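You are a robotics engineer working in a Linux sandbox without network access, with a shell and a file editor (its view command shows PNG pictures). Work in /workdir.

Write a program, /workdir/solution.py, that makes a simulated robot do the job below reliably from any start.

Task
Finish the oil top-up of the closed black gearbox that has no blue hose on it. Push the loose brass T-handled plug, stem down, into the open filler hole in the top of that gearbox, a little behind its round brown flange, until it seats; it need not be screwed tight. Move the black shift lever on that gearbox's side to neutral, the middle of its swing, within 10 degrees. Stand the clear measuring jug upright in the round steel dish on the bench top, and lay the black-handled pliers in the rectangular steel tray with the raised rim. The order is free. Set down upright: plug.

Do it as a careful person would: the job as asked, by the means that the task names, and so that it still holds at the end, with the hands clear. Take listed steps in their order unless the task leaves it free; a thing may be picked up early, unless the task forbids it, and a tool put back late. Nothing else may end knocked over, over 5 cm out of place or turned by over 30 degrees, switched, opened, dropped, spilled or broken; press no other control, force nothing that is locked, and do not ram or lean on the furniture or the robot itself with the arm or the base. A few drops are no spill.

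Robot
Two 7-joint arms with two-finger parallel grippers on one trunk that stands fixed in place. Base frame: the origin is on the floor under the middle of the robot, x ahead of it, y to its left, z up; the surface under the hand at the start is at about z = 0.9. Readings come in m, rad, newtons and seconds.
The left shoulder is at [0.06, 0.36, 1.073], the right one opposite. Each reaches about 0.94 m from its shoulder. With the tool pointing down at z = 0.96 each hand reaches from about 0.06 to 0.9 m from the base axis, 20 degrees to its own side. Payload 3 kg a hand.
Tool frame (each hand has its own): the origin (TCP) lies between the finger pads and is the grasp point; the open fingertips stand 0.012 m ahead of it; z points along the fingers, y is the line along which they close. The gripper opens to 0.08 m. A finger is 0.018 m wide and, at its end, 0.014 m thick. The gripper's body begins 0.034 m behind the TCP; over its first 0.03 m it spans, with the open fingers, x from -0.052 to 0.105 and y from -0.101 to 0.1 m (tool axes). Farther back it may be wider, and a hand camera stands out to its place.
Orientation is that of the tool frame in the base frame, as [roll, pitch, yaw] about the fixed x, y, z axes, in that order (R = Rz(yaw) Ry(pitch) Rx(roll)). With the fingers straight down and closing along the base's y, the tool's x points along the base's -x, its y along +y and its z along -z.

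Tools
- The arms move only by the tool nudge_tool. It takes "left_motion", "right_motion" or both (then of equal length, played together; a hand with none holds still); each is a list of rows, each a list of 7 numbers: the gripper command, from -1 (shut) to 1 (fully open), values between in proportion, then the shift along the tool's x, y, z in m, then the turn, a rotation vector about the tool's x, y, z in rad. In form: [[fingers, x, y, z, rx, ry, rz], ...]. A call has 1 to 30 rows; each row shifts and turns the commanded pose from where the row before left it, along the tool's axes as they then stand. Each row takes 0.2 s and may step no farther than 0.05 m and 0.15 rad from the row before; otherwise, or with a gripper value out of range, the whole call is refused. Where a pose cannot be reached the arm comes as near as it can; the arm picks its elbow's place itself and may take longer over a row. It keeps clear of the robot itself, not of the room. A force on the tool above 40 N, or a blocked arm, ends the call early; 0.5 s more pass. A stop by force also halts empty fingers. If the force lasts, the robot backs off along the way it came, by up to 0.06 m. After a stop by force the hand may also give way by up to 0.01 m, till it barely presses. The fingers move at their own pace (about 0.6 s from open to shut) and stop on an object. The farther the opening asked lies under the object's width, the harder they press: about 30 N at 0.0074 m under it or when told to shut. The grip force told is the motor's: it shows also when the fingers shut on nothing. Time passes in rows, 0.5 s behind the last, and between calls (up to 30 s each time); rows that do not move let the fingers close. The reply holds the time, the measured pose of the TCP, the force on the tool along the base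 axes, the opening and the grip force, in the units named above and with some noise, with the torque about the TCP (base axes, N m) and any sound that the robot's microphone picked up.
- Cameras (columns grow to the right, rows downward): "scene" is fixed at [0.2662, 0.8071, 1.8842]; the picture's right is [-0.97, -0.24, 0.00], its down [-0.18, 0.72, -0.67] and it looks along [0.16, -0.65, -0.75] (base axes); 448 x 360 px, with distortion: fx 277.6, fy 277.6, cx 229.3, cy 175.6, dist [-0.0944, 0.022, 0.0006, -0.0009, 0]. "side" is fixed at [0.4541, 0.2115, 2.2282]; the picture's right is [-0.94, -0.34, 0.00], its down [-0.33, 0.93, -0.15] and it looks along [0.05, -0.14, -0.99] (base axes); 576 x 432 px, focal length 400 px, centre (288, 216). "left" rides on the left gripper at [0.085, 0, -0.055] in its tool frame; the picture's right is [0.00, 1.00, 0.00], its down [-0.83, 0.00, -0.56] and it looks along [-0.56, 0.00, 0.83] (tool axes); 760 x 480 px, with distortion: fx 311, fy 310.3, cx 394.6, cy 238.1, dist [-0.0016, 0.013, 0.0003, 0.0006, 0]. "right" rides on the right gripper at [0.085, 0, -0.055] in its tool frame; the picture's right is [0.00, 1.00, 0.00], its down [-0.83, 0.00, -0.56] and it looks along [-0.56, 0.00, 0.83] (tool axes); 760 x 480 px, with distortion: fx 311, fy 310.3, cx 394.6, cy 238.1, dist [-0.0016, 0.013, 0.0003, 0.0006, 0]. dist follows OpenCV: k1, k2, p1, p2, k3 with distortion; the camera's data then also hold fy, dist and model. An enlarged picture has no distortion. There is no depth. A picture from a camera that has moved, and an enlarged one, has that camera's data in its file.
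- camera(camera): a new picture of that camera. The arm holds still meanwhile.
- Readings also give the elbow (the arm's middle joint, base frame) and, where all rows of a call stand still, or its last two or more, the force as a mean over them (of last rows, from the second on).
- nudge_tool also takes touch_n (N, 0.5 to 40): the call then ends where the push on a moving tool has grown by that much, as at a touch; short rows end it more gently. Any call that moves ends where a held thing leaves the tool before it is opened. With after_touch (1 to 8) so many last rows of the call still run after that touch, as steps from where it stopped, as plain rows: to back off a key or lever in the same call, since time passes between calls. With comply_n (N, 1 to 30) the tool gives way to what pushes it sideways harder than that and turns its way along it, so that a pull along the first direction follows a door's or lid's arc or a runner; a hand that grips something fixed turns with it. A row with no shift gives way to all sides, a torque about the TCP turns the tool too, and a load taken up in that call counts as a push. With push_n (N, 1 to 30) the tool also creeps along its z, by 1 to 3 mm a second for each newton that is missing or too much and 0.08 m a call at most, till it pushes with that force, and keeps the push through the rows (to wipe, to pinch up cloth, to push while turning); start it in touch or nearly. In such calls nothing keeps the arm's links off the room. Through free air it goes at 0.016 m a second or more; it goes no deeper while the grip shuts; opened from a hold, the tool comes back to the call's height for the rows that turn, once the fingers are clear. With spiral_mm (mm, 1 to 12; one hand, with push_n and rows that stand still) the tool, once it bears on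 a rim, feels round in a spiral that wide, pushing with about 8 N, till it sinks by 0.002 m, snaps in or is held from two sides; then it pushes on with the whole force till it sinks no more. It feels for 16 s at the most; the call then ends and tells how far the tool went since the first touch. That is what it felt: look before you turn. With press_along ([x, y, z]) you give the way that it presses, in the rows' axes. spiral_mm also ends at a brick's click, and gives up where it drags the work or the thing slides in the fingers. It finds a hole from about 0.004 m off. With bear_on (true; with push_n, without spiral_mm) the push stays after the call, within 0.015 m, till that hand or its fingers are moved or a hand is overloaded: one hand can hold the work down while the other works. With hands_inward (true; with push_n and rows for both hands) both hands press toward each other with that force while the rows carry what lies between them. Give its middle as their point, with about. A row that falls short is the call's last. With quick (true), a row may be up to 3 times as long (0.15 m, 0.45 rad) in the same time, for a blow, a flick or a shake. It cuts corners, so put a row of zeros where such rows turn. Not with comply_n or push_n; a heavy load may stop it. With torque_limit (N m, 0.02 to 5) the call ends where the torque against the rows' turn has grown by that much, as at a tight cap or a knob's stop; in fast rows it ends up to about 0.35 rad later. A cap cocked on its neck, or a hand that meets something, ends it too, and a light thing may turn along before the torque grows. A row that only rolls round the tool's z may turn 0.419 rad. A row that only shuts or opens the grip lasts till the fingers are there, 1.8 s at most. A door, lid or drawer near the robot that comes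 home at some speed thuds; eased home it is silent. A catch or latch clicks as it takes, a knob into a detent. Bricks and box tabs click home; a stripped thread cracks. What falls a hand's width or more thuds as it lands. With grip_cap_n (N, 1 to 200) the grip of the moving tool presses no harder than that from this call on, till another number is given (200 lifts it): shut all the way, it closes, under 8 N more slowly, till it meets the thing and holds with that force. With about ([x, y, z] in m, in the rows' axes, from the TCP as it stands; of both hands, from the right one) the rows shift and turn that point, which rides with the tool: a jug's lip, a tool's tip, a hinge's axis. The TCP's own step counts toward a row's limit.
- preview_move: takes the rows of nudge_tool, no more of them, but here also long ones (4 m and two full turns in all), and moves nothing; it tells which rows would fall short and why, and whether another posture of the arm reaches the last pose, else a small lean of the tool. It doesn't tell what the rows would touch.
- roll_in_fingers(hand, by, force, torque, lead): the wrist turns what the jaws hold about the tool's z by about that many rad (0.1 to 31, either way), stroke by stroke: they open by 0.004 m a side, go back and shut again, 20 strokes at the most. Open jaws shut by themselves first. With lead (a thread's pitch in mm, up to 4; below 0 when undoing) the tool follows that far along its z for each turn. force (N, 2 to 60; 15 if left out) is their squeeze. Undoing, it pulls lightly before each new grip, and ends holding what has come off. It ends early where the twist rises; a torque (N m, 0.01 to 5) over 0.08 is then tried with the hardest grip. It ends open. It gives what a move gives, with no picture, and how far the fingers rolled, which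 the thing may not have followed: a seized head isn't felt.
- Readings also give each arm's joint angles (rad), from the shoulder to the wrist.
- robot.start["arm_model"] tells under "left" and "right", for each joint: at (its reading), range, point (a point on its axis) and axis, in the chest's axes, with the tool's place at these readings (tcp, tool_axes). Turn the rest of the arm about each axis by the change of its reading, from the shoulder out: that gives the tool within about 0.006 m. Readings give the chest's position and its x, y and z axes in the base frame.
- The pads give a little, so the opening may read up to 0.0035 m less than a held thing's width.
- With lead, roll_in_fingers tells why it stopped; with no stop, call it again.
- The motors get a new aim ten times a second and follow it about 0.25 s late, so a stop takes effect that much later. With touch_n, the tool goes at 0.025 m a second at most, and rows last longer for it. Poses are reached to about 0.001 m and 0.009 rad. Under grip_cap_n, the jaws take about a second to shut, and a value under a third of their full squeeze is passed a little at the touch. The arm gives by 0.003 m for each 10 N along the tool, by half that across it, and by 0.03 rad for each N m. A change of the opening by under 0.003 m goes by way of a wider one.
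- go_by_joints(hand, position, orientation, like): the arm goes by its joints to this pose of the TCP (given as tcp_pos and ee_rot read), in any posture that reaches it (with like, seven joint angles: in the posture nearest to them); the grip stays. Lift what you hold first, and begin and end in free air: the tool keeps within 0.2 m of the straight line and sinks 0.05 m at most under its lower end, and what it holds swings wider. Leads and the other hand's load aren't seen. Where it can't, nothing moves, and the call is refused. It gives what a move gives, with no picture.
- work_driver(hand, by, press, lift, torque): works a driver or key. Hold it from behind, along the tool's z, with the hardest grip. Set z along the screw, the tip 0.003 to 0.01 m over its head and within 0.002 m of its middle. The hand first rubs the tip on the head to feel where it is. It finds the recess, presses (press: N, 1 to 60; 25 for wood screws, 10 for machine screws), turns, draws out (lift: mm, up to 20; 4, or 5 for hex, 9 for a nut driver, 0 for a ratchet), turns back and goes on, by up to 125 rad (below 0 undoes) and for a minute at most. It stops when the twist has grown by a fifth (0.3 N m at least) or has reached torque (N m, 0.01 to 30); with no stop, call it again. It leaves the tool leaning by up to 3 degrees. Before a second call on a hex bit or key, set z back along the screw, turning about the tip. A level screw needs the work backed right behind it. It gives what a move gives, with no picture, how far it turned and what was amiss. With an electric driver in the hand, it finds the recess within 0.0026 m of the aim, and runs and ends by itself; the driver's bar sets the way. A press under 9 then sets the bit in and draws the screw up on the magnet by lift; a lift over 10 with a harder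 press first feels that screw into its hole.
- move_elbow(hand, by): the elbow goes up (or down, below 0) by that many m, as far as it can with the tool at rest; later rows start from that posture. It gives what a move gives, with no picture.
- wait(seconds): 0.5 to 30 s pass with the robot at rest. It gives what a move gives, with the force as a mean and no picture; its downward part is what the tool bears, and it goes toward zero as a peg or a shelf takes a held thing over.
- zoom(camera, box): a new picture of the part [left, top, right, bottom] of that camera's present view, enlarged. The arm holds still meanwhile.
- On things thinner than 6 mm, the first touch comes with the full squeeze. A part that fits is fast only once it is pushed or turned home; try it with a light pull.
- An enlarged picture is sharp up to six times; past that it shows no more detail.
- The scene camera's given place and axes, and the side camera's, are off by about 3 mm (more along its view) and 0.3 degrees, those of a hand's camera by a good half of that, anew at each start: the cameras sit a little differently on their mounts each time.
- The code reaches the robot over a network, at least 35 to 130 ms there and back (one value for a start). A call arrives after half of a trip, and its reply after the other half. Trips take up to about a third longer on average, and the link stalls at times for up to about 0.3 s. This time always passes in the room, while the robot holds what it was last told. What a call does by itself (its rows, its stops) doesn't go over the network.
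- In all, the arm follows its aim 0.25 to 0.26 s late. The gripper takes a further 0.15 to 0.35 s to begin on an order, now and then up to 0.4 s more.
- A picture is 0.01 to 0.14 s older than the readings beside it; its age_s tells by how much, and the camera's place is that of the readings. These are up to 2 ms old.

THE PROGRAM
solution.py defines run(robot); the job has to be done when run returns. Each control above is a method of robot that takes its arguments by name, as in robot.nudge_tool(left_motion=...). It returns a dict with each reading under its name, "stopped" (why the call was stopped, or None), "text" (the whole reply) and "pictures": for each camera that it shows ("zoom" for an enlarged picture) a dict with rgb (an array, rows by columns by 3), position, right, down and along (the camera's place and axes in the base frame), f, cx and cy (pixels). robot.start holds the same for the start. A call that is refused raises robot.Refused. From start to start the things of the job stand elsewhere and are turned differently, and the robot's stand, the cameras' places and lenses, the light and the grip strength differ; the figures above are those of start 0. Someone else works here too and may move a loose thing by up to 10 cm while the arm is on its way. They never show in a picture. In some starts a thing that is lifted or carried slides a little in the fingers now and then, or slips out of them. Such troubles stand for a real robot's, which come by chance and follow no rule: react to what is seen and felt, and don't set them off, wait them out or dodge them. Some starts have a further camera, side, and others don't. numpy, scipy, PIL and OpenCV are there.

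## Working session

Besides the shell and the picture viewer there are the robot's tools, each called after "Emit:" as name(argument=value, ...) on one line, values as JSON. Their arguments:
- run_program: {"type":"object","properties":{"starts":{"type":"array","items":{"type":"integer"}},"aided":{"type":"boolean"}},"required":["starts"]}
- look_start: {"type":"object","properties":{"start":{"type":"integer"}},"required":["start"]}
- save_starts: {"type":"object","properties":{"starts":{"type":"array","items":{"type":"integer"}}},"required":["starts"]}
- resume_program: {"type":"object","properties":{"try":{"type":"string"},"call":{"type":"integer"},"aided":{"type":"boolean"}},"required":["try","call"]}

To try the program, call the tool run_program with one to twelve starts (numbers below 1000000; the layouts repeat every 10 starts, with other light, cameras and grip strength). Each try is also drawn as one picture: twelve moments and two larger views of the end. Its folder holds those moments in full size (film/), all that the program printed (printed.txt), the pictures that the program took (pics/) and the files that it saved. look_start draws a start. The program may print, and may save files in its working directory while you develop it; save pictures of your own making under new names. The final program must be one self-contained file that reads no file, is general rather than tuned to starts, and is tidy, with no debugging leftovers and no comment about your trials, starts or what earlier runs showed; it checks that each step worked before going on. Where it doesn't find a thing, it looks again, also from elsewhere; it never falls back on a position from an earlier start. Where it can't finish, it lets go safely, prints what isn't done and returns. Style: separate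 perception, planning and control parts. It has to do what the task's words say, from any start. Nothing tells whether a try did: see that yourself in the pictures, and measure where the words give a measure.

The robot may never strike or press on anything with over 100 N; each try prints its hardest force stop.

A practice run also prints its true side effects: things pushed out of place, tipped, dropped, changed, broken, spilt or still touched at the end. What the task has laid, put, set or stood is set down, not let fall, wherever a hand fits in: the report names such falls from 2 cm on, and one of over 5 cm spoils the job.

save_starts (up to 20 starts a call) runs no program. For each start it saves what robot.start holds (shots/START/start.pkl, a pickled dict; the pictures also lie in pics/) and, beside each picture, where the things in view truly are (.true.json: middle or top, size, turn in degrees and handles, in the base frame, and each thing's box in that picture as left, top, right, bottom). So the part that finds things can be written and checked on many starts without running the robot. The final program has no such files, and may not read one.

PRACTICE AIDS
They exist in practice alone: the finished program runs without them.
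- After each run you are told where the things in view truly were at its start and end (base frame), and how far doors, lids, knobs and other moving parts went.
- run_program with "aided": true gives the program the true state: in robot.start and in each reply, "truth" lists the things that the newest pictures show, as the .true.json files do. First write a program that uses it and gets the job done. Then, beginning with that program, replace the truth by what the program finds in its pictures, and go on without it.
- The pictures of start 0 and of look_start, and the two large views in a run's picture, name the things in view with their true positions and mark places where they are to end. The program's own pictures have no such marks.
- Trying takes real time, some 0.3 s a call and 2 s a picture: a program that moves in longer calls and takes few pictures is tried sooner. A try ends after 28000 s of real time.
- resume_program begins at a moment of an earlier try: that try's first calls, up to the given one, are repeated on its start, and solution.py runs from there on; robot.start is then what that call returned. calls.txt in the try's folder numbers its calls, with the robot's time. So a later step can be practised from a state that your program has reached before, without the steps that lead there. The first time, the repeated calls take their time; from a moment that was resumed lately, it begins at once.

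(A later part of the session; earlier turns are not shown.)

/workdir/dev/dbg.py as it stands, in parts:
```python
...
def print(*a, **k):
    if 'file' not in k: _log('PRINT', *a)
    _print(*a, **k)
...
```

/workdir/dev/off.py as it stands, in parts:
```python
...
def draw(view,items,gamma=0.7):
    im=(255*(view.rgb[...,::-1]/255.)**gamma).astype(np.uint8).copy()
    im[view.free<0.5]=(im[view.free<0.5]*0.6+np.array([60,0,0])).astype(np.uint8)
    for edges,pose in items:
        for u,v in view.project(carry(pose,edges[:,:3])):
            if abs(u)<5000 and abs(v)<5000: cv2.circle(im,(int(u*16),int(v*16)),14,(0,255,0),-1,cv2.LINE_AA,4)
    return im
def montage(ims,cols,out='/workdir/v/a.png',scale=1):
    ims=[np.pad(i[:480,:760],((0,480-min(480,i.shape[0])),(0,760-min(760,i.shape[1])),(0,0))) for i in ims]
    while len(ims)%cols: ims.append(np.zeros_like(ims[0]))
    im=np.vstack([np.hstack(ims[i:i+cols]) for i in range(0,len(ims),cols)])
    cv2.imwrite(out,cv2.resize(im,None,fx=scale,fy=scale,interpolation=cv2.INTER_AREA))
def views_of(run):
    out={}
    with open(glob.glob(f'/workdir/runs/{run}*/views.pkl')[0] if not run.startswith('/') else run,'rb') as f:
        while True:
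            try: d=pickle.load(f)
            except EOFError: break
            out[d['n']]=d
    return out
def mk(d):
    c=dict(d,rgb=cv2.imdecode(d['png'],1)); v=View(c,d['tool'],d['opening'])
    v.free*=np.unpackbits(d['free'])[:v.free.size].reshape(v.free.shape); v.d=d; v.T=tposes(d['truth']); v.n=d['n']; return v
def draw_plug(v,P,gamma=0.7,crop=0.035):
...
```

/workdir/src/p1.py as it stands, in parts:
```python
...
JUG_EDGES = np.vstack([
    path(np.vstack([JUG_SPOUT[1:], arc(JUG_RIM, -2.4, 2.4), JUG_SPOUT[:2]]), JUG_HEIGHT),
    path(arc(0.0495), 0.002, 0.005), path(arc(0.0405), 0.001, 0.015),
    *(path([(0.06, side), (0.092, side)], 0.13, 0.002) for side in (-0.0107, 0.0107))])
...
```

```bash
cd /workdir && cut -c1-220 runs/015_start28/log.txt | grep -v "^.\{11\} sight\|  fit " | sed -n '48,200p'; cat runs/015_start28/printed.txt; sed -n 36,44p runs/015_start28/calls.txt | cut -c1-300
```

```text
[ 63  92.9]    mv r 1 {'grip_cap_n': 200} [ 0.3179 -0.2452  0.9152] w 0.0497 j7 0.014  
[ 64  94.3]    mv r 4  [ 0.3167 -0.2474  0.9584] w 0.0507 j7 0.061  
[ 65  95.1]    mv r 1 {'grip_cap_n': 200} [ 0.3168 -0.2474  0.9583] w 0.0507 j7 0.061  
[ 66  97.8]    mv r 10 {'touch_n': 8} [ 0.3163 -0.2473  1.0033] w 0.0507 j7 0.089  
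[ 67 100.4]    mv r 10  [ 0.3166 -0.246   1.3706] w 0.0507 j7 0.215  
[ 68 101.8]    mv r 4  [ 0.3082 -0.2703  1.3701] w 0.0507 j7 -0.054  
[ 69 103.1]    mv r 1 {'grip_cap_n': 200} [ 0.3085 -0.2706  1.3701] w 0.0799 j7 -0.056  
[ 75 103.1] plans jug 20 [('r', 2.27, -50), ('r', 2.36, -36), ('r', 2.39, 129), ('r', 2.51, -22)] 0.6s
[ 77 112.4]    mv r 10  [ 0.4491 -0.5156  1.1439] w 0.0501 j7 0.314  
[ 78 112.4] PRINT jug: the jug cannot be seen any more
[ 79 114.0]    mv r 1 {'grip_cap_n': 200} [ 0.4493 -0.5152  1.1438] w 0.0501 j7 0.314  
[ 80 116.5]    mv r 9 {'touch_n': 8} [ 0.4485 -0.5161  1.1888] w 0.0501 j7 0.321  
[ 81 119.0]    mv r 9  [ 0.3083 -0.2709  1.3705] w 0.0501 j7 -0.058  
[ 82 120.3]    mv r 1 {'grip_cap_n': 200} [ 0.3084 -0.2709  1.3703] w 0.0801 j7 -0.058  
[ 87 120.3] plans jug 20 [('r', 2.24, -48), ('r', 2.33, -33), ('r', 2.42, 131), ('r', 2.51, -19)] 0.6s
[ 89 129.3]    mv r 10  [ 0.4503 -0.5174  1.1427] w 0.0501 j7 0.276  
[ 90 129.3] PRINT jug: the jug cannot be seen any more
[ 91 130.9]    mv r 1 {'grip_cap_n': 200} [ 0.4505 -0.5174  1.1426] w 0.0501 j7 0.274  
[ 92 133.3]    mv r 9 {'touch_n': 8} [ 0.451  -0.518   1.1884] w 0.0501 j7 0.276  
[ 93 135.8]    mv r 9  [ 0.3086 -0.2703  1.3713] w 0.0501 j7 -0.072  
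[ 94 137.2]    mv r 1 {'grip_cap_n': 200} [ 0.3089 -0.27    1.3711] w 0.0802 j7 -0.072  
[ 99 137.2] plans jug 20 [('l', 4.95, -99), ('l', 5.03, -114), ('l', 5.17, -85), ('l', 5.23, 65)] 0.2s
[101 147.3]    mv l 16  [0.5461 0.4435 1.1316] w 0.0499 j7 -1.874  
[102 147.3] PRINT jug: the jug cannot be seen any more
[103 149.0]    mv l 1 {'grip_cap_n': 200} [0.5462 0.4438 1.1305] w 0.0499 j7 -1.869  
[104 151.4]    mv l 9 {'touch_n': 8} [0.5456 0.4444 1.1755] w 0.0499 j7 -1.852  
[105 155.2]    mv l 16  [0.3095 0.2693 1.3698] w 0.0499 j7 0.241  
[106 156.5]    mv l 1 {'grip_cap_n': 200} [0.31   0.2689 1.3698] w 0.0799 j7 0.239  
[112 156.5] plans jug 16 [('r', 3.17, 116), ('r', 3.39, 130), ('r', 3.59, 108), ('r', 3.63, 102)] 0.3s
[114 166.4]    mv r 17  [ 0.4859 -0.2619  1.1378] w 0.0497 j7 -1.88  
[115 166.4] PRINT jug: the jug cannot be seen any more
[116 168.0]    mv r 1 {'grip_cap_n': 200} [ 0.4859 -0.2621  1.1378] w 0.0497 j7 -1.878  
[117 170.4]    mv r 9 {'touch_n': 8} [ 0.4853 -0.2626  1.1829] w 0.0497 j7 -1.873  
[117 170.4] plans pliers 4 [('l', 1.57, -114), ('l', 1.74, -82), ('l', 1.88, 65), ('l', 2.26, 97)] 0.0s
[118 174.5]    mv r 17  [ 0.3087 -0.2713  1.371 ] w 0.0497 j7 -0.072  
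[120 178.7]    mv l 17  [0.4089 0.4354 1.3704] w 0.0238 j7 -1.854  
[121 181.3]    mv l 10  [0.5282 0.4362 1.0244] w 0.0238 j7 -1.943  
[123 183.3]    mv l 4  [0.5312 0.4322 0.9491] w 0.0238 j7 -2.135  
[124 184.2]    mv l 1  [0.5299 0.4352 0.9489] w 0.0238 j7 -2.143  
[126 186.7]    mv l 8 {'touch_n': 3} [0.5272 0.4362 0.9141] w 0.0238 j7 -2.276  
[128 188.1]    mv l 1 {'grip_cap_n': 200} [0.5273 0.4358 0.9142] w 0.009 j7 -2.274  
[129 189.8]    mv l 5  [0.5273 0.4363 0.9641] w 0.009 j7 -2.021  
[130 189.8] held lost pliers (0.5073,0.4279,0.9499) y83 t0 err[-0.2 -0.1 -0.1] -0 [-15.9 -14.7  14.3] -> [-15.9 -14.7  14.3] true tilt 0
[131 191.2]    mv l 3  [0.4774 0.436  0.9665] w 0.009 j7 -1.854  
[132 195.1]    mv l 16  [0.3006 0.492  0.9652] w 0.009 j7 -0.565  
[133 195.1] held same pliers (0.3085,0.4720,0.9509) y172 t0 err[ 0.7  0.3 -0.1] -1 [-15.9 -14.7  14.3] -> [-15.9 -14.5  14.3] true tilt 0
[134 198.7]    mv l 13 {'touch_n': 3} [0.3002 0.4911 0.9182] w 0.009 j7 -0.356 STOP touch 
[135 200.0]    mv l 1 {'grip_cap_n': 200} [0.3003 0.4911 0.9183] w 0.0244 j7 -0.356  
[136 201.2]    mv l 3  [0.2998 0.4905 0.9525] w 0.0244 j7 -0.382  
[137 202.2]    mv l 2  [0.3005 0.4904 1.0282] w 0.0244 j7 -0.398  
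[138 202.2] plans plug 5 [('l', 3.02, -89), ('l', 3.71, -89), ('l', 4.61, -89), ('r', 6.06, 90)] 0.0s
[140 204.2]    mv l 3  [0.3003 0.4909 1.1194] w 0.0364 j7 -0.405  
[141 206.8]    mv l 9  [0.3895 0.2012 1.1198] w 0.0364 j7 -0.845  
[142 207.9]    mv l 2  [0.3886 0.2012 1.0411] w 0.0364 j7 -0.845  
[144 209.7]    mv l 4  [0.3904 0.2024 0.9665] w 0.0364 j7 -0.852  
[145 210.5]    mv l 1  [0.3898 0.1995 0.9649] w 0.0364 j7 -0.86  
[147 213.1]    mv l 8 {'touch_n': 3} [0.3901 0.1993 0.9293] w 0.0364 j7 -0.88  
[149 214.5]    mv l 1 {'grip_cap_n': 200} [0.3901 0.1993 0.9293] w 0.007 j7 -0.88  
[150 216.4]    mv l 6  [0.3897 0.1994 0.9891] w 0.007 j7 -0.86  
[151 219.8]    mv l 14  [0.39   0.2    1.2531] w 0.0001 j7 -0.871 STOP stopped in row 14 (left hand): the held thing left the tool; the commanded pose is now the measured one ['heard: thud']
[151 219.8] PRINT plug: stopped in row 14 (left hand): the held thing left the tool; the commanded pose is now the measured one
[152 221.1]    mv l 1 {'grip_cap_n': 200} [0.3899 0.2001 1.2526] w 0.03 j7 -0.871  
[153 223.5]    mv l 9 {'touch_n': 8} [0.3894 0.2007 1.2984] w 0.03 j7 -0.885  
[154 226.8]    mv l 13  [0.31   0.2706 1.369 ] w 0.03 j7 0.45  
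[155 228.4]    mv l 1 {'grip_cap_n': 200} [0.31   0.2705 1.369 ] w 0.0798 j7 0.449  
[156 229.6]    mv r 1 {'grip_cap_n': 200} [ 0.3085 -0.2708  1.3707] w 0.0799 j7 -0.073  
[159 229.6] plans plug 0 [] 0.0s
[159 229.6] PRINT plug: the plug cannot be reached
[162 229.6] plans plug 0 [] 0.0s
[162 229.6] PRINT plug: the plug cannot be reached
[166 229.6] plans plug 0 [] 0.0s
[166 229.6] PRINT plug: the plug cannot be reached
[170 229.6] plans plug 0 [] 0.0s
[170 229.6] PRINT plug: the plug cannot be reached
[170 229.6] PRINT Not done: the jug does not stand in the dish
[170 229.6] PRINT Not done: the plug is not seated in the filler hole
jug: the jug does not come to rest in the dish
jug: the jug cannot be seen any more
jug: the jug cannot be seen any more
jug: the jug cannot be seen any more
jug: the jug cannot be seen any more
plug: stopped in row 14 (left hand): the held thing left the tool; the commanded pose is now the measured one
plug: the plug cannot be reached
plug: the plug cannot be reached
plug: the plug cannot be reached
plug: the plug cannot be reached
Not done: the jug does not stand in the dish
Not done: the plug is not seated in the filler hole
36 48.4 s nudge_tool
37 50.0 s nudge_tool
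38 50.2 s camera
39 51.1 s nudge_tool
40 54.6 s nudge_tool
41 54.7 s camera
42 56.2 s nudge_tool
43 58.6 s nudge_tool
44 59.8 s nudge_tool
```

View /workdir/runs/015_start28/film.png

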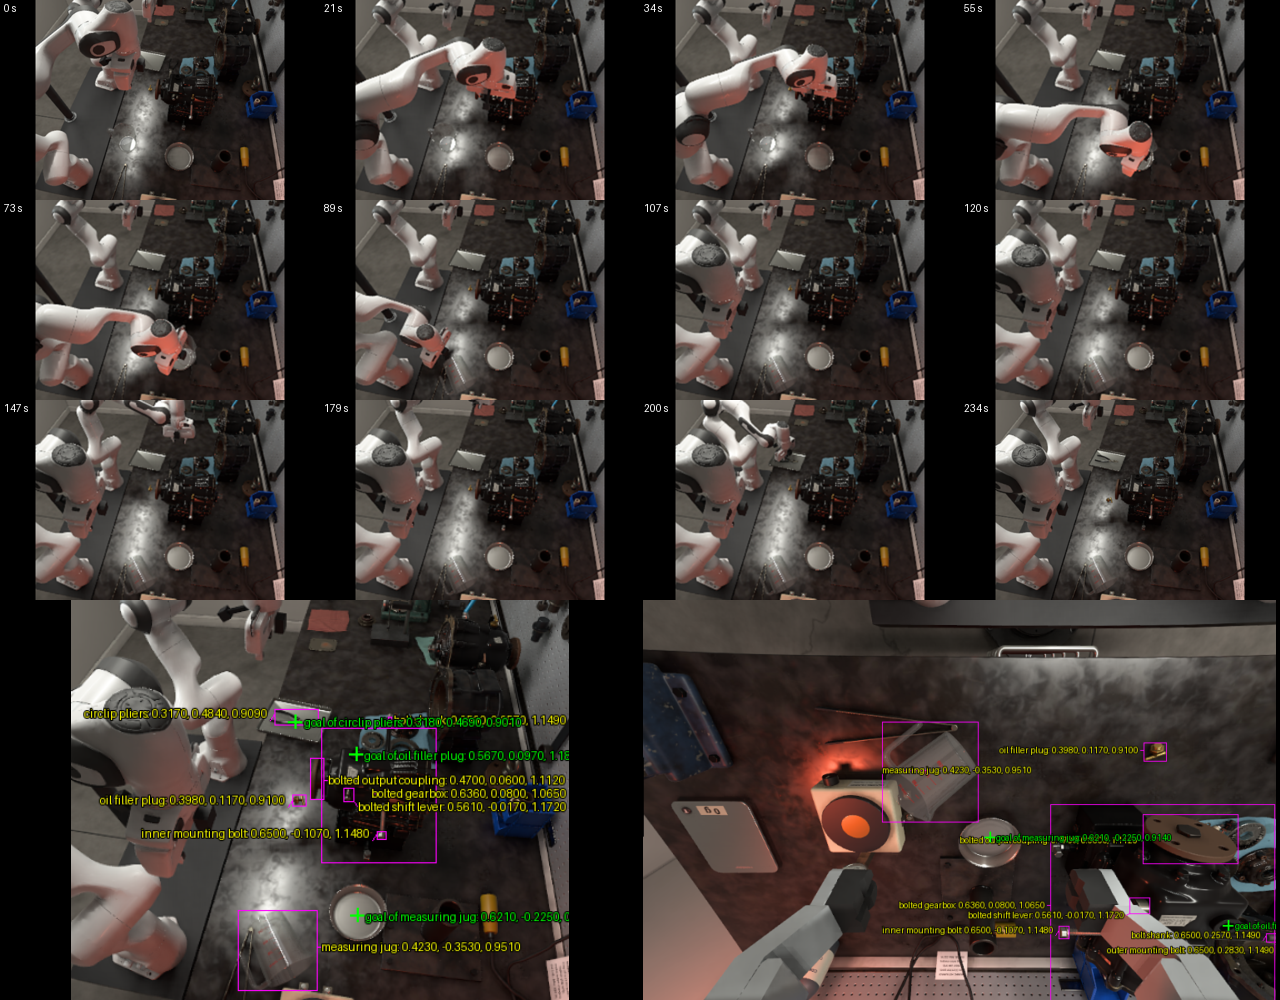

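```bash
cd /workdir/dev && cat > w1.py <<'E'
from off import *
V=views_of('015_start28')
ims=[]
for n in (35,38,41,45):
    v=mk(V[n]); d=V[n]
    print(n,d['truth']['measuring jug'], d['tool'][:3,3])
    P=d['tool']@d['held'] if n>35 else d['world']['jug']
    ims.append(draw(v,[(JUG_EDGES[::2],P)]))
montage(ims,2)
E
python w1.py; cd ..; grep -h "held .* jug" runs/*/log.txt | cut -c1-200 | awk '{print}' | tail -60
```

```text
35 {'name': 'measuring jug', 'centre': [0.318, -0.184, 0.972], 'size': [0.173, 0.12, 0.145], 'yaw': 169.0, 'tilt': 0, 'foot_top_z': [0.9, 1.045], 'handles': [[0.239, -0.169, 0.98]]} [ 0.3155 -0.246   1.0281]
38 {'name': 'measuring jug', 'centre': [0.317, -0.188, 1.021], 'size': [0.173, 0.12, 0.145], 'yaw': 169.0, 'tilt': 1, 'foot_top_z': [0.947, 1.095], 'handles': [[0.238, -0.173, 1.027]]} [ 0.3143 -0.2454  1.0833]
41 {'name': 'measuring jug', 'centre': [0.61, -0.222, 1.038], 'size': [0.173, 0.12, 0.145], 'yaw': 170.0, 'tilt': 2, 'foot_top_z': [0.961, 1.114], 'handles': [[0.531, -0.208, 1.042]]} [ 0.6062 -0.2779  1.1017]
45 {'name': 'measuring jug', 'centre': [0.627, -0.217, 1.036], 'size': [0.173, 0.12, 0.145], 'yaw': 169.0, 'tilt': 16, 'foot_top_z': [0.941, 1.131], 'handles': [[0.55, -0.201, 1.021]]} [ 0.6071 -0.2691  1.0997]
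[ 58  64.5] held SLID jug (0.3644,-0.3347,0.9552) y73 t1 err[-0.7 -2.1  0.2] 3 [  2.4 -46.5 131.8]
[ 61  69.1] held SLID jug (0.6263,-0.4550,0.9683) y135 t1 err[ 3.8 -1.1  3.3] 4 [  1.5 -47.8 132.7]
[ 54  66.7] held same jug (0.3512,-0.1748,0.9546) y-3 t0 err[-2.3 -0.5 -0.4] -0 [ -0.  -48.  132.4] -> [  1.6 -46.8 132.4] true tilt 1
[ 57  73.2] held lost jug (0.5473,-0.3013,0.9714) y135 t0 err[ 0.5 -0.6  6.4] -3 [  1.6 -46.8 132.4] -> [  1.6 -46.8 132.4] true tilt 3
[ 45  53.1] held same jug (0.4436,-0.1373,0.9565) y97 t0 err[ 1.6 -1.9  0.5] -1 [  0.4 -48.3 129.7] -> [  0.  -48.5 129.7] true tilt 0
[ 48  57.1] held lost jug (0.6634,-0.1971,0.9693) y135 t0 err[1.9 0.  0.3] -1 [  0.  -48.5 129.7] -> [  0.  -48.5 129.7] true tilt 0
[ 36  47.0] held SLID jug (0.3616,-0.3393,0.9573) y70 t1 err[-1.7 -4.   2.3] 3 [ -1.6 -49.2 132.5] -> [  3.  -46.7 129.9] true tilt 0
[ 39  51.6] held lost jug (0.6187,-0.4619,0.9702) y135 t0 err[ 3.  -3.1  4.2] 3 [  3.  -46.7 129.9] -> [  3.  -46.7 129.9] true tilt 1
[ 53  62.2] held SLID jug (0.4171,-0.1670,0.9545) y-129 t5 err[3.8 1.8 7.5] 6 [  0.3 -47.5 130.8] -> [ -6.8 -49.2 131.6] true tilt 5
[ 56  66.3] held lost jug (0.6081,-0.3701,0.9703) y-135 t0 err[ 0.9 -4.3  1.3] 6 [ -6.8 -49.2 131.6] -> [ -6.8 -49.2 131.6] true tilt 2
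[ 43  50.1] held same jug (0.2687,-0.1054,0.9542) y-89 t0 err[1.  0.1 0.2] 0 [  0.7 -48.2 131.8] -> [  0.7 -47.7 131.8] true tilt 0
[ 46  55.4] held same jug (0.6192,-0.3119,0.9687) y-135 t0 err[ 1.  -0.2 -0.3] -0 [  0.7 -47.7 131.8] -> [  0.7 -47.6 131.8] true tilt 0
[ 48  58.8] held same jug (0.3368,-0.1925,0.9555) y-8 t0 err[-0.8  0.5  0.5] 0 [  0.2 -48.2 131.7] -> [  0.2 -46.1 131.7] true tilt 1
[ 51  65.2] held same jug (0.6747,-0.2476,0.9711) y-135 t0 err[1.4 0.1 0.1] 0 [  0.2 -46.1 131.7] -> [  0.2 -48.8 131.7] true tilt 0
[ 44  55.2] held SLID jug (0.4407,-0.1450,0.9536) y98 t2 err[ 0.2 -2.5 -1.4] 6 [ -1.5 -47.7 131. ] -> [  2.1 -46.8 132.7] true tilt 0
[ 47  59.2] held lost jug (0.6602,-0.1957,0.9698) y135 t0 err[-1.7 -1.2  0.8] 7 [  2.1 -46.8 132.7] -> [  2.1 -46.8 132.7] true tilt 2
[ 38  44.2] held SLID jug (0.3441,-0.1967,0.9571) y-90 t1 err[ 4.9 -1.2  3.1] 5 [ -0.9 -47.1 132.1] -> [  3.2 -50.8 130.3] true tilt 1
[ 41  47.9] held same jug (0.5260,-0.3518,0.9721) y-135 t0 err[ 1.9 -2.1  4.1] 5 [  3.2 -50.8 130.3] -> [  3.2 -50.8 130.3] true tilt 1
[ 37  44.7] held same jug (0.4421,-0.1652,0.9547) y-76 t0 err[ 1.4  2.6 -0.3] 1 [ -0.7 -48.5 131.7] -> [ -0.7 -49.3 131.7] true tilt 0
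[ 41  50.7] held SLID jug (0.6519,-0.4162,0.9703) y-135 t1 err[ 2.6 -1.5  2.3] -0 [ -0.7 -49.3 131.7] -> [  0.6 -50.7 129.7] true tilt 0
[ 38  50.0] held SLID jug (0.3307,-0.1951,0.9527) y166 t1 err[-0.5 -4.4  5.7] -3 [  0.8  47.9 132.5] -> [ -0.   42.7 134.2] true tilt 1
[ 41  54.6] held SLID jug (0.5910,-0.2292,0.9734) y166 t14 err[-33.3  -4.7  12.4] -4 [ -0.   42.7 134.2] -> [ 29.6  34.3 130.4] true tilt 2
[ 45  59.8] held lost jug (0.6235,-0.2280,0.9689) y165 t0 err[-17.7  -8.3  27.9] -4 [ 29.6  34.3 130.4] -> [ 29.6  34.3 130.4] true tilt 16
[ 48  63.9] held lost jug (0.6226,-0.2287,0.9676) y165 t1 err[-18.7  -7.9  29.6] -4 [ 29.6  34.3 130.4] -> [ 29.6  34.3 130.4] true tilt 16
[ 52  68.9] held lost jug (0.6224,-0.2287,0.9685) y165 t1 err[-18.9  -8.   28.5] -4 [ 29.6  34.3 130.4] -> [ 29.6  34.3 130.4] true tilt 15
[ 56  73.8] held lost jug (0.6233,-0.2273,0.9692) y165 t0 err[-17.9  -7.6  29.2] -4 [ 29.6  34.3 130.4] -> [ 29.6  34.3 130.4] true tilt 16
[ 46  51.0] held SLID jug (0.3942,-0.0988,0.9564) y136 t1 err[1.6 0.9 1.4] -7 [  1.9 -48.2 131.6] -> [ -1.7 -48.8 130.8] true tilt 1
[ 49  54.8] held lost jug (0.6013,-0.2293,0.9711) y135 t0 err[3.1 1.8 3.1] -6 [ -1.7 -48.8 130.8] -> [ -1.7 -48.8 130.8] true tilt 2
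```

View /workdir/v/a.png

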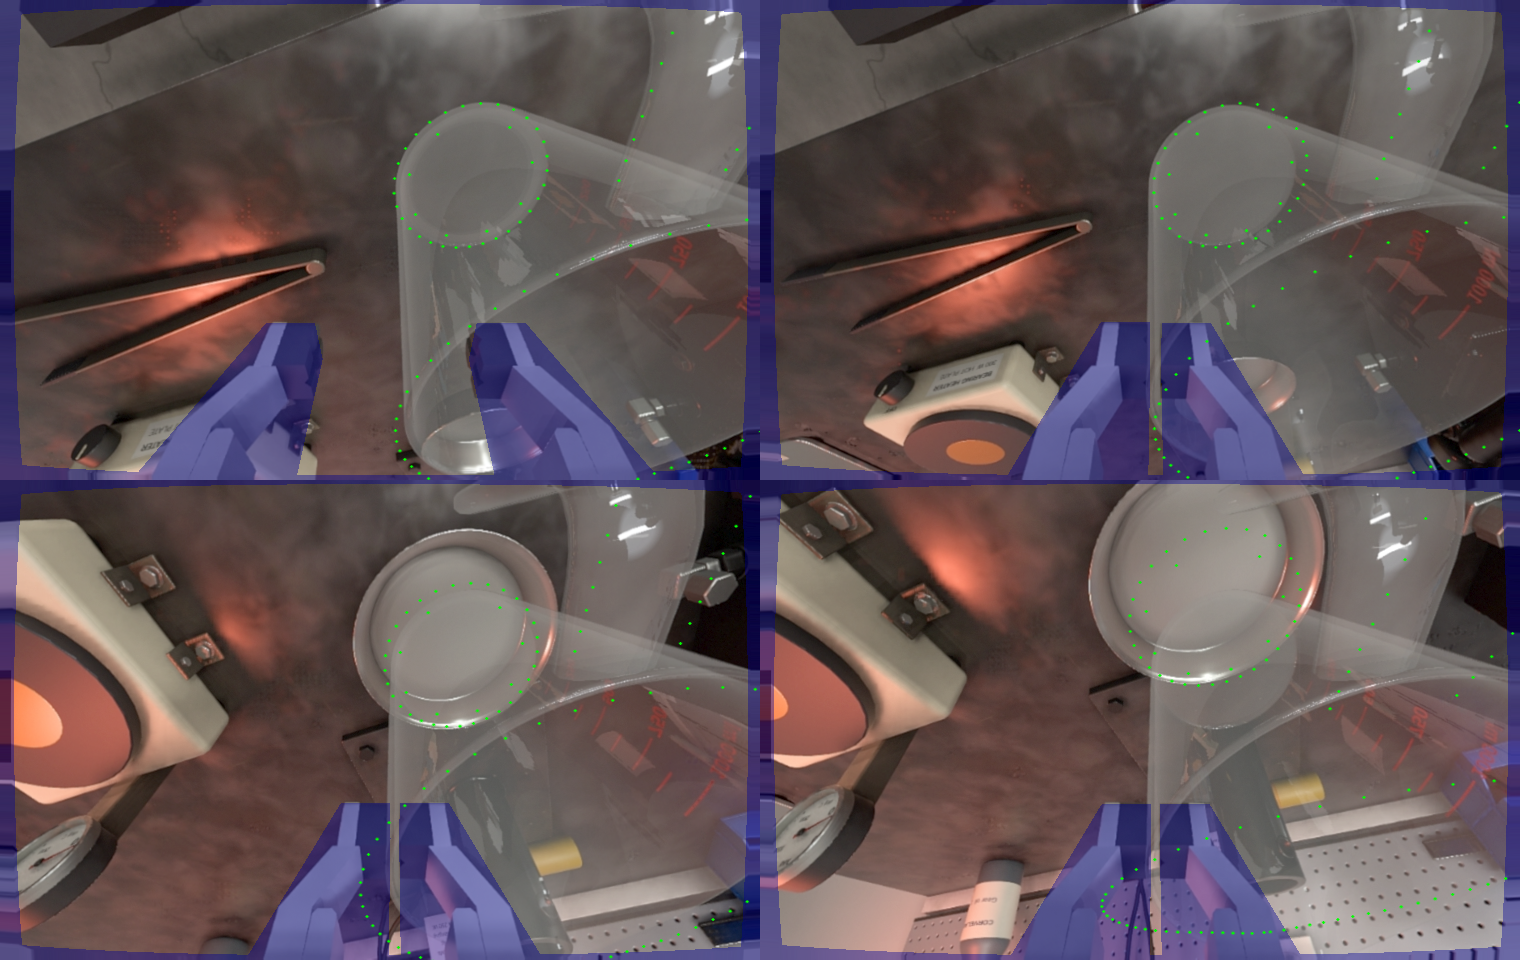

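```bash
cd /workdir && cut -c1-260 runs/015_start20/log.txt | grep -v "  fit " | sed -n '1,45p' | cut -c1-200; echo ------; cut -c1-300 runs/015_start21/log.txt | grep -v " sight\|  fit " | awk '/plans pliers/{c++} c>=1 && c<=1' | head -30; grep -c "left the tool" runs/*/log.txt | grep -v ":0"
```

```text
[  1   1.6]    mv l 5  [0.3115 0.2709 1.3687] w 0.0797 j7 0.394  
[  2   3.1]    mv r 5  [ 0.3094 -0.2702  1.3686] w 0.0801 j7 0.436  
[  4   3.1] sight 2 [0.37, 0.3, 0.25, 0.21, 0.2] gearbox (0.2793,0.3762,0.9000) y4 t0 err[-337.7  329.7    0. ] 4 1.3s
[  5   3.1] sight 1 [0.44, 0.05, 0.05, 0.05, 0.05] gearbox (0.2798,0.3743,0.9000) y4 t0 err[-337.2  327.8   -0. ] 4 0.2s
[  6   3.1] sight 1 [0.28, 0.25, 0.18, 0.1, 0.1] gearbox (0.6597,-0.3634,0.9000) y6 t0 err[  42.7 -409.9   -0. ] 6 0.1s
[  6   3.1] sight 2 [0.61, 0.57, 0.55, 0.32, 0.3] dish (0.6105,-0.3733,0.9000) y0 t0 err[-0.5 -5.3  0. ] 0 0.3s
[  7   3.1] sight 1 [0.77, 0.77, 0.4, 0.25, 0.13] dish (0.6071,-0.3696,0.9000) y0 t0 err[-3.9 -1.6  0. ] 0 0.2s
[  8   3.1] sight 1 [0.54, 0.52, 0.46, 0.21, 0.1] dish (0.6142,-0.5852,0.9000) y0 t0 err[   3.2 -217.2    0. ] 0 0.2s
[  9   3.1] sight 1 [0.54, 0.52, 0.5, 0.27, 0.06] dish (0.6142,-0.5852,0.9000) y0 t0 err[   3.2 -217.2    0. ] 0 0.1s
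[  9   3.1] sight 2 [0.79, 0.51, 0.46, 0.45, 0.41] tray (0.3979,0.4143,0.9000) y95 t0 err[-2.1 -1.7  0. ] 1 1.4s
[ 10   3.1] sight 1 [1.02, 0.05, 0.05, 0.05, 0.05] tray (0.3987,0.4145,0.9000) y95 t0 err[-1.3 -1.5  0. ] 1 0.2s
[ 10   3.1] sight 2 [0.53, 0.45, 0.39, 0.29, 0.29] jug (0.4102,-0.1705,0.9000) y-129 t0 err[-0.9 -1.8  0. ] -0 3.3s
[ 11   3.1] sight 1 [0.84, 0.13, 0.13, 0.13, 0.13] jug (0.4078,-0.1699,0.9000) y-128 t0 err[-3.3 -1.1 -0. ] 1 0.2s
[ 12   3.1] sight 1 [0.42, 0.1, 0.1, 0.1, 0.1] jug (0.5345,-0.5199,0.9000) y142 t0 err[ 123.4 -351.1    0. ] -89 0.3s
[ 13   3.1] sight 1 [0.63, 0.13, 0.13, 0.13, 0.13] jug (0.5290,-0.3486,0.9000) y-150 t0 err[ 117.9 -179.8   -0. ] -21 0.2s
[ 13   3.1] sight 2 [0.53, 0.46, 0.43, 0.37, 0.36] pliers (0.5570,0.3759,0.9000) y82 t0 err[-1.5 -2.1  0. ] -1 1.7s
[ 14   3.1] sight 1 [0.82, 0.06, 0.06, 0.06, 0.06] pliers (0.5582,0.3777,0.9000) y83 t0 err[-0.3 -0.3 -0. ] -0 0.2s
[ 15   3.1] sight 1 [0.44, 0.1, 0.1, 0.1, 0.1] pliers (0.3952,-0.5023,0.9000) y-93 t0 err[-163.3 -880.3    0. ] -176 0.2s
[ 16   3.1] sight 1 [0.44, 0.01, 0.01, 0.01, 0.01] pliers (0.3994,-0.5395,0.9000) y-92 t0 err[-159.1 -917.5    0. ] -176 0.2s
[ 17   3.1] sight 1 [0.4, 0.17, 0.02, 0.02, 0.02] pliers (0.2916,0.3771,0.9000) y-87 t0 err[-266.9   -0.9   -0. ] -170 0.2s
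[ 17   3.1] sight 2 [0.74, 0.56, 0.46, 0.45] plug (0.4366,0.1483,0.9000) y93 t0 err[-3.4 -1.7  0. ] 3 0.5s
[ 18   3.1] sight 1 [0.96, 0.66] plug (0.4404,0.1481,0.9000) y90 t0 err[ 0.4 -1.9 -0. ] 0 0.1s
[ 19   3.1] sight 1 [0.96, 0.66] plug (0.4404,0.1482,0.9000) y90 t0 err[ 0.4 -1.8 -0. ] 0 0.1s
[ 20  19.9]    mv r 14  [0.2875 0.1234 1.2845] w 0.0701 j7 -0.23  ['right hand out of reach, approached as far as the arm can: row 12 (row 12: the arm would meet the other arm; short by 0.014 m and 0.
[ 20  19.9] PRINT gearbox: the right arm fell short
[ 21  23.6]    mv r 12  [ 0.3122 -0.2696  1.3679] w 0.0701 j7 0.431  
[ 23  23.6] sight 2 [0.37, 0.28, 0.25, 0.22, 0.21] gearbox (0.2800,0.3744,0.9000) y3 t0 err[-337.   327.9    0. ] 3 1.4s
[ 24  23.6] sight 1 [0.44, 0.13, 0.13, 0.13, 0.13] gearbox (0.2799,0.3744,0.9000) y4 t0 err[-337.1  327.9    0. ] 4 0.2s
[ 25  23.6] sight 1 [0.3, 0.0, 0.0, 0.0, 0.0] gearbox (0.2594,0.2894,0.9000) y-175 t0 err[-357.6  242.9    0. ] -175 0.2s
[ 26  27.3]    mv l 5  [0.4711 0.2022 1.3697] w 0.0797 j7 0.379  
[ 27  28.9]    mv r 5  [ 0.4714 -0.1994  1.3688] w 0.0701 j7 0.396  
[ 29  28.9] sight 4 [0.47, 0.23, 0.21, 0.18, 0.14] gearbox (0.6122,0.0445,0.9000) y2 t0 err[-4.8 -2.   0. ] 2 1.9s
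[ 30  28.9] sight 1 [0.65, 0.65, 0.19, 0.19, 0.16] gearbox (0.6174,0.0435,0.9000) y0 t0 err[ 0.4 -3.   0. ] 0 0.2s
[ 31  33.5]    mv l 5  [0.3118 0.2715 1.3702] w 0.0797 j7 0.396  
[ 32  37.4]    mv r 13  [ 0.6135 -0.1302  1.2636] w 0.0701 j7 -1.199  
[ 33  37.4] lever 0.60 31.0 true 31.9
[ 34  38.9]    mv r 4  [ 0.6122 -0.0802  1.2285] w 0.0701 j7 -1.121  
[ 35  39.7]    mv r 1  [ 0.6127 -0.0761  1.2255] w 0.0701 j7 -1.112  
[ 36  41.6]    mv r 7 {'touch_n': 5} [ 0.6132 -0.0751  1.1957] w 0.0701 j7 -1.11  
[ 37  44.0]    mv r 1 {'grip_cap_n': 15} [ 0.6163 -0.0752  1.1964] w 0.0418 j7 -1.112  
[ 38  45.9]    mv r 1 {'grip_cap_n': 15} [ 0.6124 -0.0753  1.1956] w 0.0253 j7 -1.11  ['heard: click']
[ 39  47.2]    mv r 1 {'grip_cap_n': 15} [ 0.6115 -0.0751  1.1957] w 0.0181 j7 -1.114  
[ 40  49.2]    mv r 1 {'grip_cap_n': 200} [ 0.6115 -0.0751  1.1957] w 0.0697 j7 -1.112  
[ 41  50.4]    mv r 3  [ 0.6124 -0.0745  1.2455] w 0.0697 j7 -1.11  
[ 42  51.3]    mv r 2  [ 0.6125 -0.1246  1.2663] w 0.0697 j7 -1.185  
------
[ 51  62.6] plans pliers 3 [('l', 2.38, -115), ('l', 2.6, 64), ('l', 3.45, -82)] 0.0s
[ 52  65.7]    mv r 9  [ 0.311  -0.2709  1.3687] w 0.0501 j7 0.082  
[ 54  69.7]    mv l 17  [0.4101 0.3322 1.3708] w 0.024 j7 -1.592  
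[ 55  72.4]    mv l 10  [0.5326 0.3315 1.025 ] w 0.024 j7 -1.724  
[ 57  74.3]    mv l 4  [0.5337 0.3364 0.9497] w 0.024 j7 -1.929  
[ 58  75.1]    mv l 1  [0.5296 0.3362 0.9494] w 0.024 j7 -1.902  
[ 60  76.0]    mv l 1  [0.5298 0.3366 0.9648] w 0.024 j7 -1.859  
runs/009_start1/log.txt:1
runs/009_start5/log.txt:1
runs/015_start28/log.txt:3
```

```bash
cd /workdir && cat > dev/stat.py <<'E'
import re,glob,sys,numpy as np,collections
S=collections.defaultdict(lambda:([],[]))
for f in sorted(sum((glob.glob(f'/workdir/runs/{p}*/log.txt') for p in sys.argv[1:]),[])):
    for l in open(f):
        m=re.match(r'\[ *(\d+) +([\d.]+)\] sight (\d) \[([\d.]+).*?\] (\w+) .* err\[(.*?)\]',l)
        if not m or m[3]!='1': continue
        e=np.array(m[6].split(),float); key=(m[5],'search' if float(m[2])<6 else 'later')
        S[key][int(np.linalg.norm(e[:2])>15)].append((float(m[4]),f.split('/')[3][-6:]+':'+m[1]))
for k,(t,fa) in sorted(S.items()):
    print(k,'true',len(t),[x[0] for x in sorted(t)[:8]],'| false',len(fa),sorted(fa)[::-1][:5])
E
mv dev/stat.py dev/sstat.py; python dev/sstat.py 012 013 014 015; cut -c1-330 runs/015_start21/log.txt | grep -v " sight\|  fit " | sed -n '38,62p'; grep "left the tool" -B3 runs/009_start5/log.txt | cut -c1-200
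```

```text
('dish', 'later') true 27 [0.64, 0.7, 0.74, 0.76, 0.77, 0.78, 0.8, 0.82] | false 0 []
('dish', 'search') true 14 [0.77, 0.81, 0.81, 0.83, 0.85, 0.89, 0.89, 0.97] | false 8 [(0.62, 'tart21:6'), (0.57, 'tart29:10'), (0.57, 'tart28:8'), (0.56, 'tart14:7'), (0.55, 'tart26:8')]
('gearbox', 'later') true 7 [0.56, 0.63, 0.65, 0.67, 0.68, 0.73, 0.81] | false 2 [(0.44, 'tart20:24'), (0.3, 'tart20:25')]
('gearbox', 'search') true 4 [0.55, 0.85, 0.87, 0.88] | false 17 [(0.44, 'tart20:5'), (0.38, 'tart25:6'), (0.34, 'tart14:5'), (0.33, 'tart29:6'), (0.28, 'tart22:6')]
('jug', 'later') true 29 [0.47, 0.48, 0.5, 0.51, 0.52, 0.54, 0.54, 0.58] | false 18 [(0.53, 'tart28:112'), (0.5, 'tart28:87'), (0.5, 'tart28:74'), (0.43, 'tart28:72'), (0.42, 'tart28:97')]
('jug', 'search') true 12 [0.72, 0.73, 0.84, 0.85, 0.94, 0.96, 0.97, 0.98] | false 5 [(0.63, 'tart20:13'), (0.42, 'tart29:13'), (0.42, 'tart21:10'), (0.42, 'tart20:12'), (0.42, 'tart14:10')]
('pliers', 'later') true 47 [0.45, 0.51, 0.52, 0.52, 0.53, 0.54, 0.55, 0.55] | false 37 [(0.68, 'tart13:92'), (0.68, 'tart13:80'), (0.68, 'tart13:116'), (0.68, 'tart13:104'), (0.51, 'tart13:96')]
('pliers', 'search') true 11 [0.58, 0.61, 0.63, 0.7, 0.76, 0.77, 0.78, 0.82] | false 32 [(0.68, 'tart13:9'), (0.46, 'tart25:11'), (0.46, 'tart23:12'), (0.46, 'tart21:12'), (0.45, 'tart29:15')]
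('plug', 'later') true 31 [0.58, 0.82, 0.82, 0.82, 0.83, 0.87, 0.88, 0.88] | false 6 [(0.94, 'tart28:170'), (0.94, 'tart28:169'), (0.94, 'tart28:166'), (0.94, 'tart28:165'), (0.94, 'tart28:162')]
('plug', 'search') true 19 [0.91, 0.91, 0.92, 0.92, 0.92, 0.93, 0.94, 0.94] | false 0 []
('tray', 'later') true 25 [0.6, 0.61, 0.62, 0.63, 0.7, 0.74, 0.75, 0.77] | false 0 []
('tray', 'search') true 12 [0.88, 0.89, 0.9, 0.95, 0.95, 1.02, 1.04, 1.05] | false 0 []
[ 60  76.0]    mv l 1  [0.5298 0.3366 0.9648] w 0.024 j7 -1.859  
[ 60  76.0] plans pliers 4 [('l', 2.39, -117), ('l', 2.56, 62), ('l', 3.12, -85), ('l', 3.5, 94)] 0.0s
[ 62  77.1]    mv l 2  [0.5296 0.3364 1.0255] w 0.024 j7 -1.759  
[ 63  77.1] plans pliers 2 [('l', 2.52, -126), ('l', 2.56, 53)] 0.0s
[ 65  78.7]    mv l 2  [0.5245 0.2853 1.0244] w 0.024 j7 -1.827  
[ 67  80.6]    mv l 4  [0.5262 0.2831 0.9492] w 0.024 j7 -2.021  
[ 69  83.0]    mv l 8 {'touch_n': 3} [0.5265 0.2837 0.9146] w 0.024 j7 -2.161  
[ 71  84.1]    mv l 1 {'grip_cap_n': 200} [0.5265 0.2835 0.9147] w 0.0095 j7 -2.15  
[ 72  85.6]    mv l 5  [0.526  0.2823 0.9639] w 0.0095 j7 -1.944  
[ 73  85.6] held same pliers (0.5039,0.2808,0.9492) y69 t0 err[-0.   3.   0.2] -1 [-14.8 -15.4  14.7] -> [-14.8 -16.5  14.7] true tilt 0
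[ 74  87.0]    mv l 3  [0.4757 0.2836 0.9663] w 0.0095 j7 -1.768  
[ 75  92.0]    mv l 22  [0.3126 0.2919 0.967 ] w 0.0095 j7 0.719  
[ 76  92.0] held SLID pliers (0.3182,0.2753,0.9523) y-165 t5 err[-10.2  -1.9   0.3] -0 [-14.8 -16.5  14.7] -> [ -6.5 -16.3  14.7] true tilt 0
[ 77  93.4]    mv l 1  [0.3164 0.2931 0.9653] w 0.0095 j7 0.984  
[ 78  94.1]    mv l 13 {'touch_n': 3} [0.316  0.2934 0.9655] w 0.0095 j7 0.983  ["left hand out of reach, approached as far as the arm can: row 1 (row 1: the arm would meet the robot's body; short by 0.005 m and 0.0 rad)"]
[ 78  94.1] PRINT pliers: the left arm fell short
[ 79  99.3]    mv l 23  [0.4771 0.2825 0.9648] w 0.0095 j7 -1.164  
[ 80 100.5]    mv l 3  [0.5271 0.2831 0.9651] w 0.0095 j7 -1.222  
[ 81 103.3]    mv l 13 {'touch_n': 3} [0.5275 0.2834 0.9148] w 0.0095 j7 -1.215 STOP touch 
[ 82 104.3]    mv l 1 {'grip_cap_n': 200} [0.5275 0.2836 0.9148] w 0.0243 j7 -1.216  
[ 83 105.5]    mv l 3  [0.5278 0.2832 0.9492] w 0.0243 j7 -1.225  
[ 84 106.6]    mv l 1 {'grip_cap_n': 200} [0.5277 0.2831 0.9492] w 0.0295 j7 -1.225  
[ 85 109.2]    mv l 10 {'touch_n': 8} [0.5273 0.2833 0.9937] w 0.0295 j7 -1.232  
[ 86 111.8]    mv l 10  [0.4075 0.282  1.3703] w 0.0295 j7 -1.223  
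[ 87 115.9]    mv l 18  [0.3101 0.2704 1.369 ] w 0.0295 j7 0.724  
over oil filler plug inhand [-2.  0. 13.] -90.0 0 w 0.0075 28.9 z [1.222, 1.259]
end oil filler plug [0.617, 0.096, 1.208] -99.0 0
h0.06 circlip pliers MOVED [0.005 0.057 0.   ] -62.0 0 hand [0.574 0.442 0.975] t 37.1
STOP left [0.572 0.499 0.977] stopped in row 6 (left hand): the held thing left the tool; the commanded pose is now the measured one
```

```bash
cd /workdir && for n in pliers plug; do for f in runs/01[2-5]*/log.txt; do grep -B2 "held .* $n " $f | awk -v f=${f:5:12} '/ fit /{s=s" "$0} /\] held /{print f, $0}' | sed 's/(.*) y[-0-9]*//' | cut -c1-150; done; done | grep -v " same "; cat dev/t7.py
```

```text
014_start14/ [ 76 100.8] held SLID pliers  t1 err[ 1.1  1.9 -3.8] -1 [-15.5 -15.   12.4] -> [-14.5 -14.6  15.7] true tilt 0
014_start15/ [163 197.5] held lost pliers  t0 err[1.6 0.8 0.2] 2 [-14.9  20.4  13.7] -> [-14.9  20.4  13.7] true tilt 0
014_start15/ [166 200.7] held lost pliers  t0 err[1.1 1.1 0.5] 2 [-14.9  20.4  13.7] -> [-14.9  20.4  13.7] true tilt 0
015_start20/ [ 74  93.4] held SLID pliers  t1 err[2.8 2.5 3.8] 0 [-14.1 -15.4  14. ] -> [ -8.1 -13.4   9.7] true tilt 0
015_start21/ [ 76  92.0] held SLID pliers  t5 err[-10.2  -1.9   0.3] -0 [-14.8 -16.5  14.7] -> [ -6.5 -16.3  14.7] true tilt 0
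015_start21/ [106 136.5] held lost pliers  t0 err[ 1.7  0.5 -0.2] -1 [-14.7 -14.3  13.6] -> [-14.7 -14.3  13.6] true tilt 0
015_start21/ [109 142.9] held SLID pliers  t5 err[-10.4  -1.6   0.4] -0 [-14.7 -14.3  13.6] -> [ -5.5 -16.8  13.6] true tilt 0
015_start21/ [143 193.5] held SLID pliers  t5 err[-10.5  -1.1   1.3] -0 [-14.1 -16.6  14.5] -> [ -5.1 -16.9  13.2] true tilt 0
015_start21/ [173 237.5] held lost pliers  t0 err[0.9 2.2 0.2] -0 [-17.6 -15.6  13. ] -> [-17.6 -15.6  13. ] true tilt 0
015_start21/ [176 243.8] held SLID pliers  t5 err[-11.1  -1.6   1. ] -1 [-17.6 -15.6  13. ] -> [ -9.4 -17.3  12.5] true tilt 0
015_start22/ [ 81 101.7] held lost pliers  t0 err[-0.2 -1.1  0. ] -0 [-15.5 -14.7  14.1] -> [-15.5 -14.7  14.1] true tilt 0
015_start22/ [ 84 106.1] held SLID pliers  t4 err[-7.5  0.1 -1.1] 0 [-15.5 -14.7  14.1] -> [ -7.9 -18.2  15. ] true tilt 0
015_start25/ [ 66  88.0] held lost pliers  t0 err[-1.9 -1.6 -0.9] -1 [-15.2 -15.8  13.5] -> [-15.2 -15.8  13.5] true tilt 0
015_start26/ [ 76  82.7] held SLID pliers  t3 err[-1.3 -2.7 -4.3] -0 [-16.6  18.7  13.4] -> [-21.   17.   17.7] true tilt 0
015_start26/ [ 79  86.0] held SLID pliers  t2 err[-0.5 -2.   2.4] 0 [-21.   17.   17.7] -> [-19.1  17.6  14.9] true tilt 3
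015_start27/ [ 61  75.9] held lost pliers  t0 err[0.5 4.1 0.1] 1 [-13.8  19.8  14.8] -> [-13.8  19.8  14.8] true tilt 0
015_start28/ [130 189.8] held lost pliers  t0 err[-0.2 -0.1 -0.1] -0 [-15.9 -14.7  14.3] -> [-15.9 -14.7  14.3] true tilt 0
014_start15/ [190 232.7] held SLID plug  t2 err[-2.2 -2.7 -0.5] -1 [ 0.   0.9 30. ] -> [-0.9 -1.9 30.3] true tilt 0
015_start26/ [103 113.5] held SLID plug  t4 err[-0.4 -2.7 -4.4] -1 [-0.  -1.7 30.1] -> [-2.5 -1.1 34.1] true tilt 0
015_start29/ [ 93 112.8] held SLID plug  t6 err[-2.4  0.8  0.1] 0 [-0.5 -0.1 29.9] -> [-0.2 -2.6 29. ] true tilt 0
from off import *
for s in range(10):
    W=tposes(shot_truth(s)); o=[]
    for n in ('jug','pliers','plug'):
        t=time.time(); P=grip_plans(W,n,[],True); p=P[0]; a=W[n]@p.grip.tool; b=p.goal@p.grip.tool
        oth={k:v for k,v in W.items() if k!=n}
        w=route(oth,p.hand,raised(a,HOVER[n]),raised(b,HOVER[n]),0.01,(),carry_balls(inverse(p.grip.tool),LOAD_BALLS[n]))
        o.append(f"{n} {len(P)} {p.hand[0]} c{p.cost:.1f} {np.degrees(heading(p.hand,a)[0]):.0f}>{np.degrees(heading(p.hand,b)[0]):.0f} g{np.degrees(yaw_of(p.goal)):.0f} clr{clearance(W,p.hand,a,p.grip.opening,[n])*1e3:.0f} w{w and len(w)} {time.time()-t:.1f}s")
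    print(s,' | '.join(o))
```

```bash
cd /workdir/dev && cat > w2.py <<'E'
from off import *
ims=[]
for run,n in (('014_start15',190),('015_start26',103),('015_start29',93),('015_start25',None)):
    V=views_of(run)
    if n is None:
        n=[int(l[1:4]) for l in open(f'../runs/{run}/log.txt') if '] held' in l and 'plug' in l][0]
    v=mk(V[n]); d=V[n]
    P=d['tool']@d['held']
    print(run,n,d['truth']['oil filler plug'],P[:3,3],d['opening'])
    a=draw_plug(v,P); ims.append(a)
    w=mk(V[n]); b=v.brass; w.rgb=np.dstack([(b*255).astype(np.uint8)]*3); ims.append(draw_plug(w,P))
montage(ims,4,scale=0.6)
E
python w2.py; grep -h -B2 "\] held SLID plug" ../runs/01[45]*/log.txt | cut -c1-120
```

```text
014_start15 190 {'name': 'oil filler plug', 'centre': [0.614, 0.097, 1.238], 'size': [0.044, 0.023, 0.037], 'yaw': -89.0, 'tilt': 0, 'foot_top_z': [1.219, 1.256]} [0.6146 0.0954 1.2188] 0.0074
015_start26 103 {'name': 'oil filler plug', 'centre': [0.567, 0.048, 1.238], 'size': [0.044, 0.023, 0.037], 'yaw': -89.0, 'tilt': 0, 'foot_top_z': [1.22, 1.257]} [0.5659 0.0477 1.2196] 0.0075
015_start29 93 {'name': 'oil filler plug', 'centre': [0.613, 0.096, 1.238], 'size': [0.044, 0.023, 0.037], 'yaw': -90.0, 'tilt': 0, 'foot_top_z': [1.22, 1.257]} [0.6131 0.0965 1.2192] 0.0076
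015_start25 92 {'name': 'oil filler plug', 'centre': [0.615, 0.095, 1.236], 'size': [0.044, 0.023, 0.037], 'yaw': -90.0, 'tilt': 0, 'foot_top_z': [1.218, 1.255]} [0.6147 0.0936 1.2178] 0.0074
[190 232.7]   fit [190] 0.80 plug (0.6115,0.0947,1.2188) y91 t0 err[-2.5 -2.3 -0.2] 0
[190 232.7]   fit [190] 0.86 plug (0.6118,0.0943,1.2185) y90 t2 err[-2.2 -2.7 -0.5] -1
[190 232.7] held SLID plug (0.6118,0.0943,1.2185) y90 t2 err[-2.2 -2.7 -0.5] -1 [ 0.   0.9 30. ] -> [-0.9 -1.9 30.3] tru
--
[103 113.5]   fit [103] 0.78 plug (0.5659,0.0477,1.2196) y91 t0 err[-1.1 -0.3 -0.4] -0
[103 113.5]   fit [103] 0.84 plug (0.5666,0.0453,1.2156) y90 t4 err[-0.4 -2.7 -4.4] -1
[103 113.5] held SLID plug (0.5666,0.0453,1.2156) y90 t4 err[-0.4 -2.7 -4.4] -1 [-0.  -1.7 30.1] -> [-2.5 -1.1 34.1] tru
--
[ 93 112.8]   fit [93] 0.81 plug (0.6105,0.0965,1.2192) y90 t0 err[-2.5  0.5 -0.8] 0
[ 93 112.8]   fit [93] 0.88 plug (0.6106,0.0968,1.2201) y90 t6 err[-2.4  0.8  0.1] 0
[ 93 112.8] held SLID plug (0.6106,0.0968,1.2201) y90 t6 err[-2.4  0.8  0.1] 0 [-0.5 -0.1 29.9] -> [-0.2 -2.6 29. ] true
```

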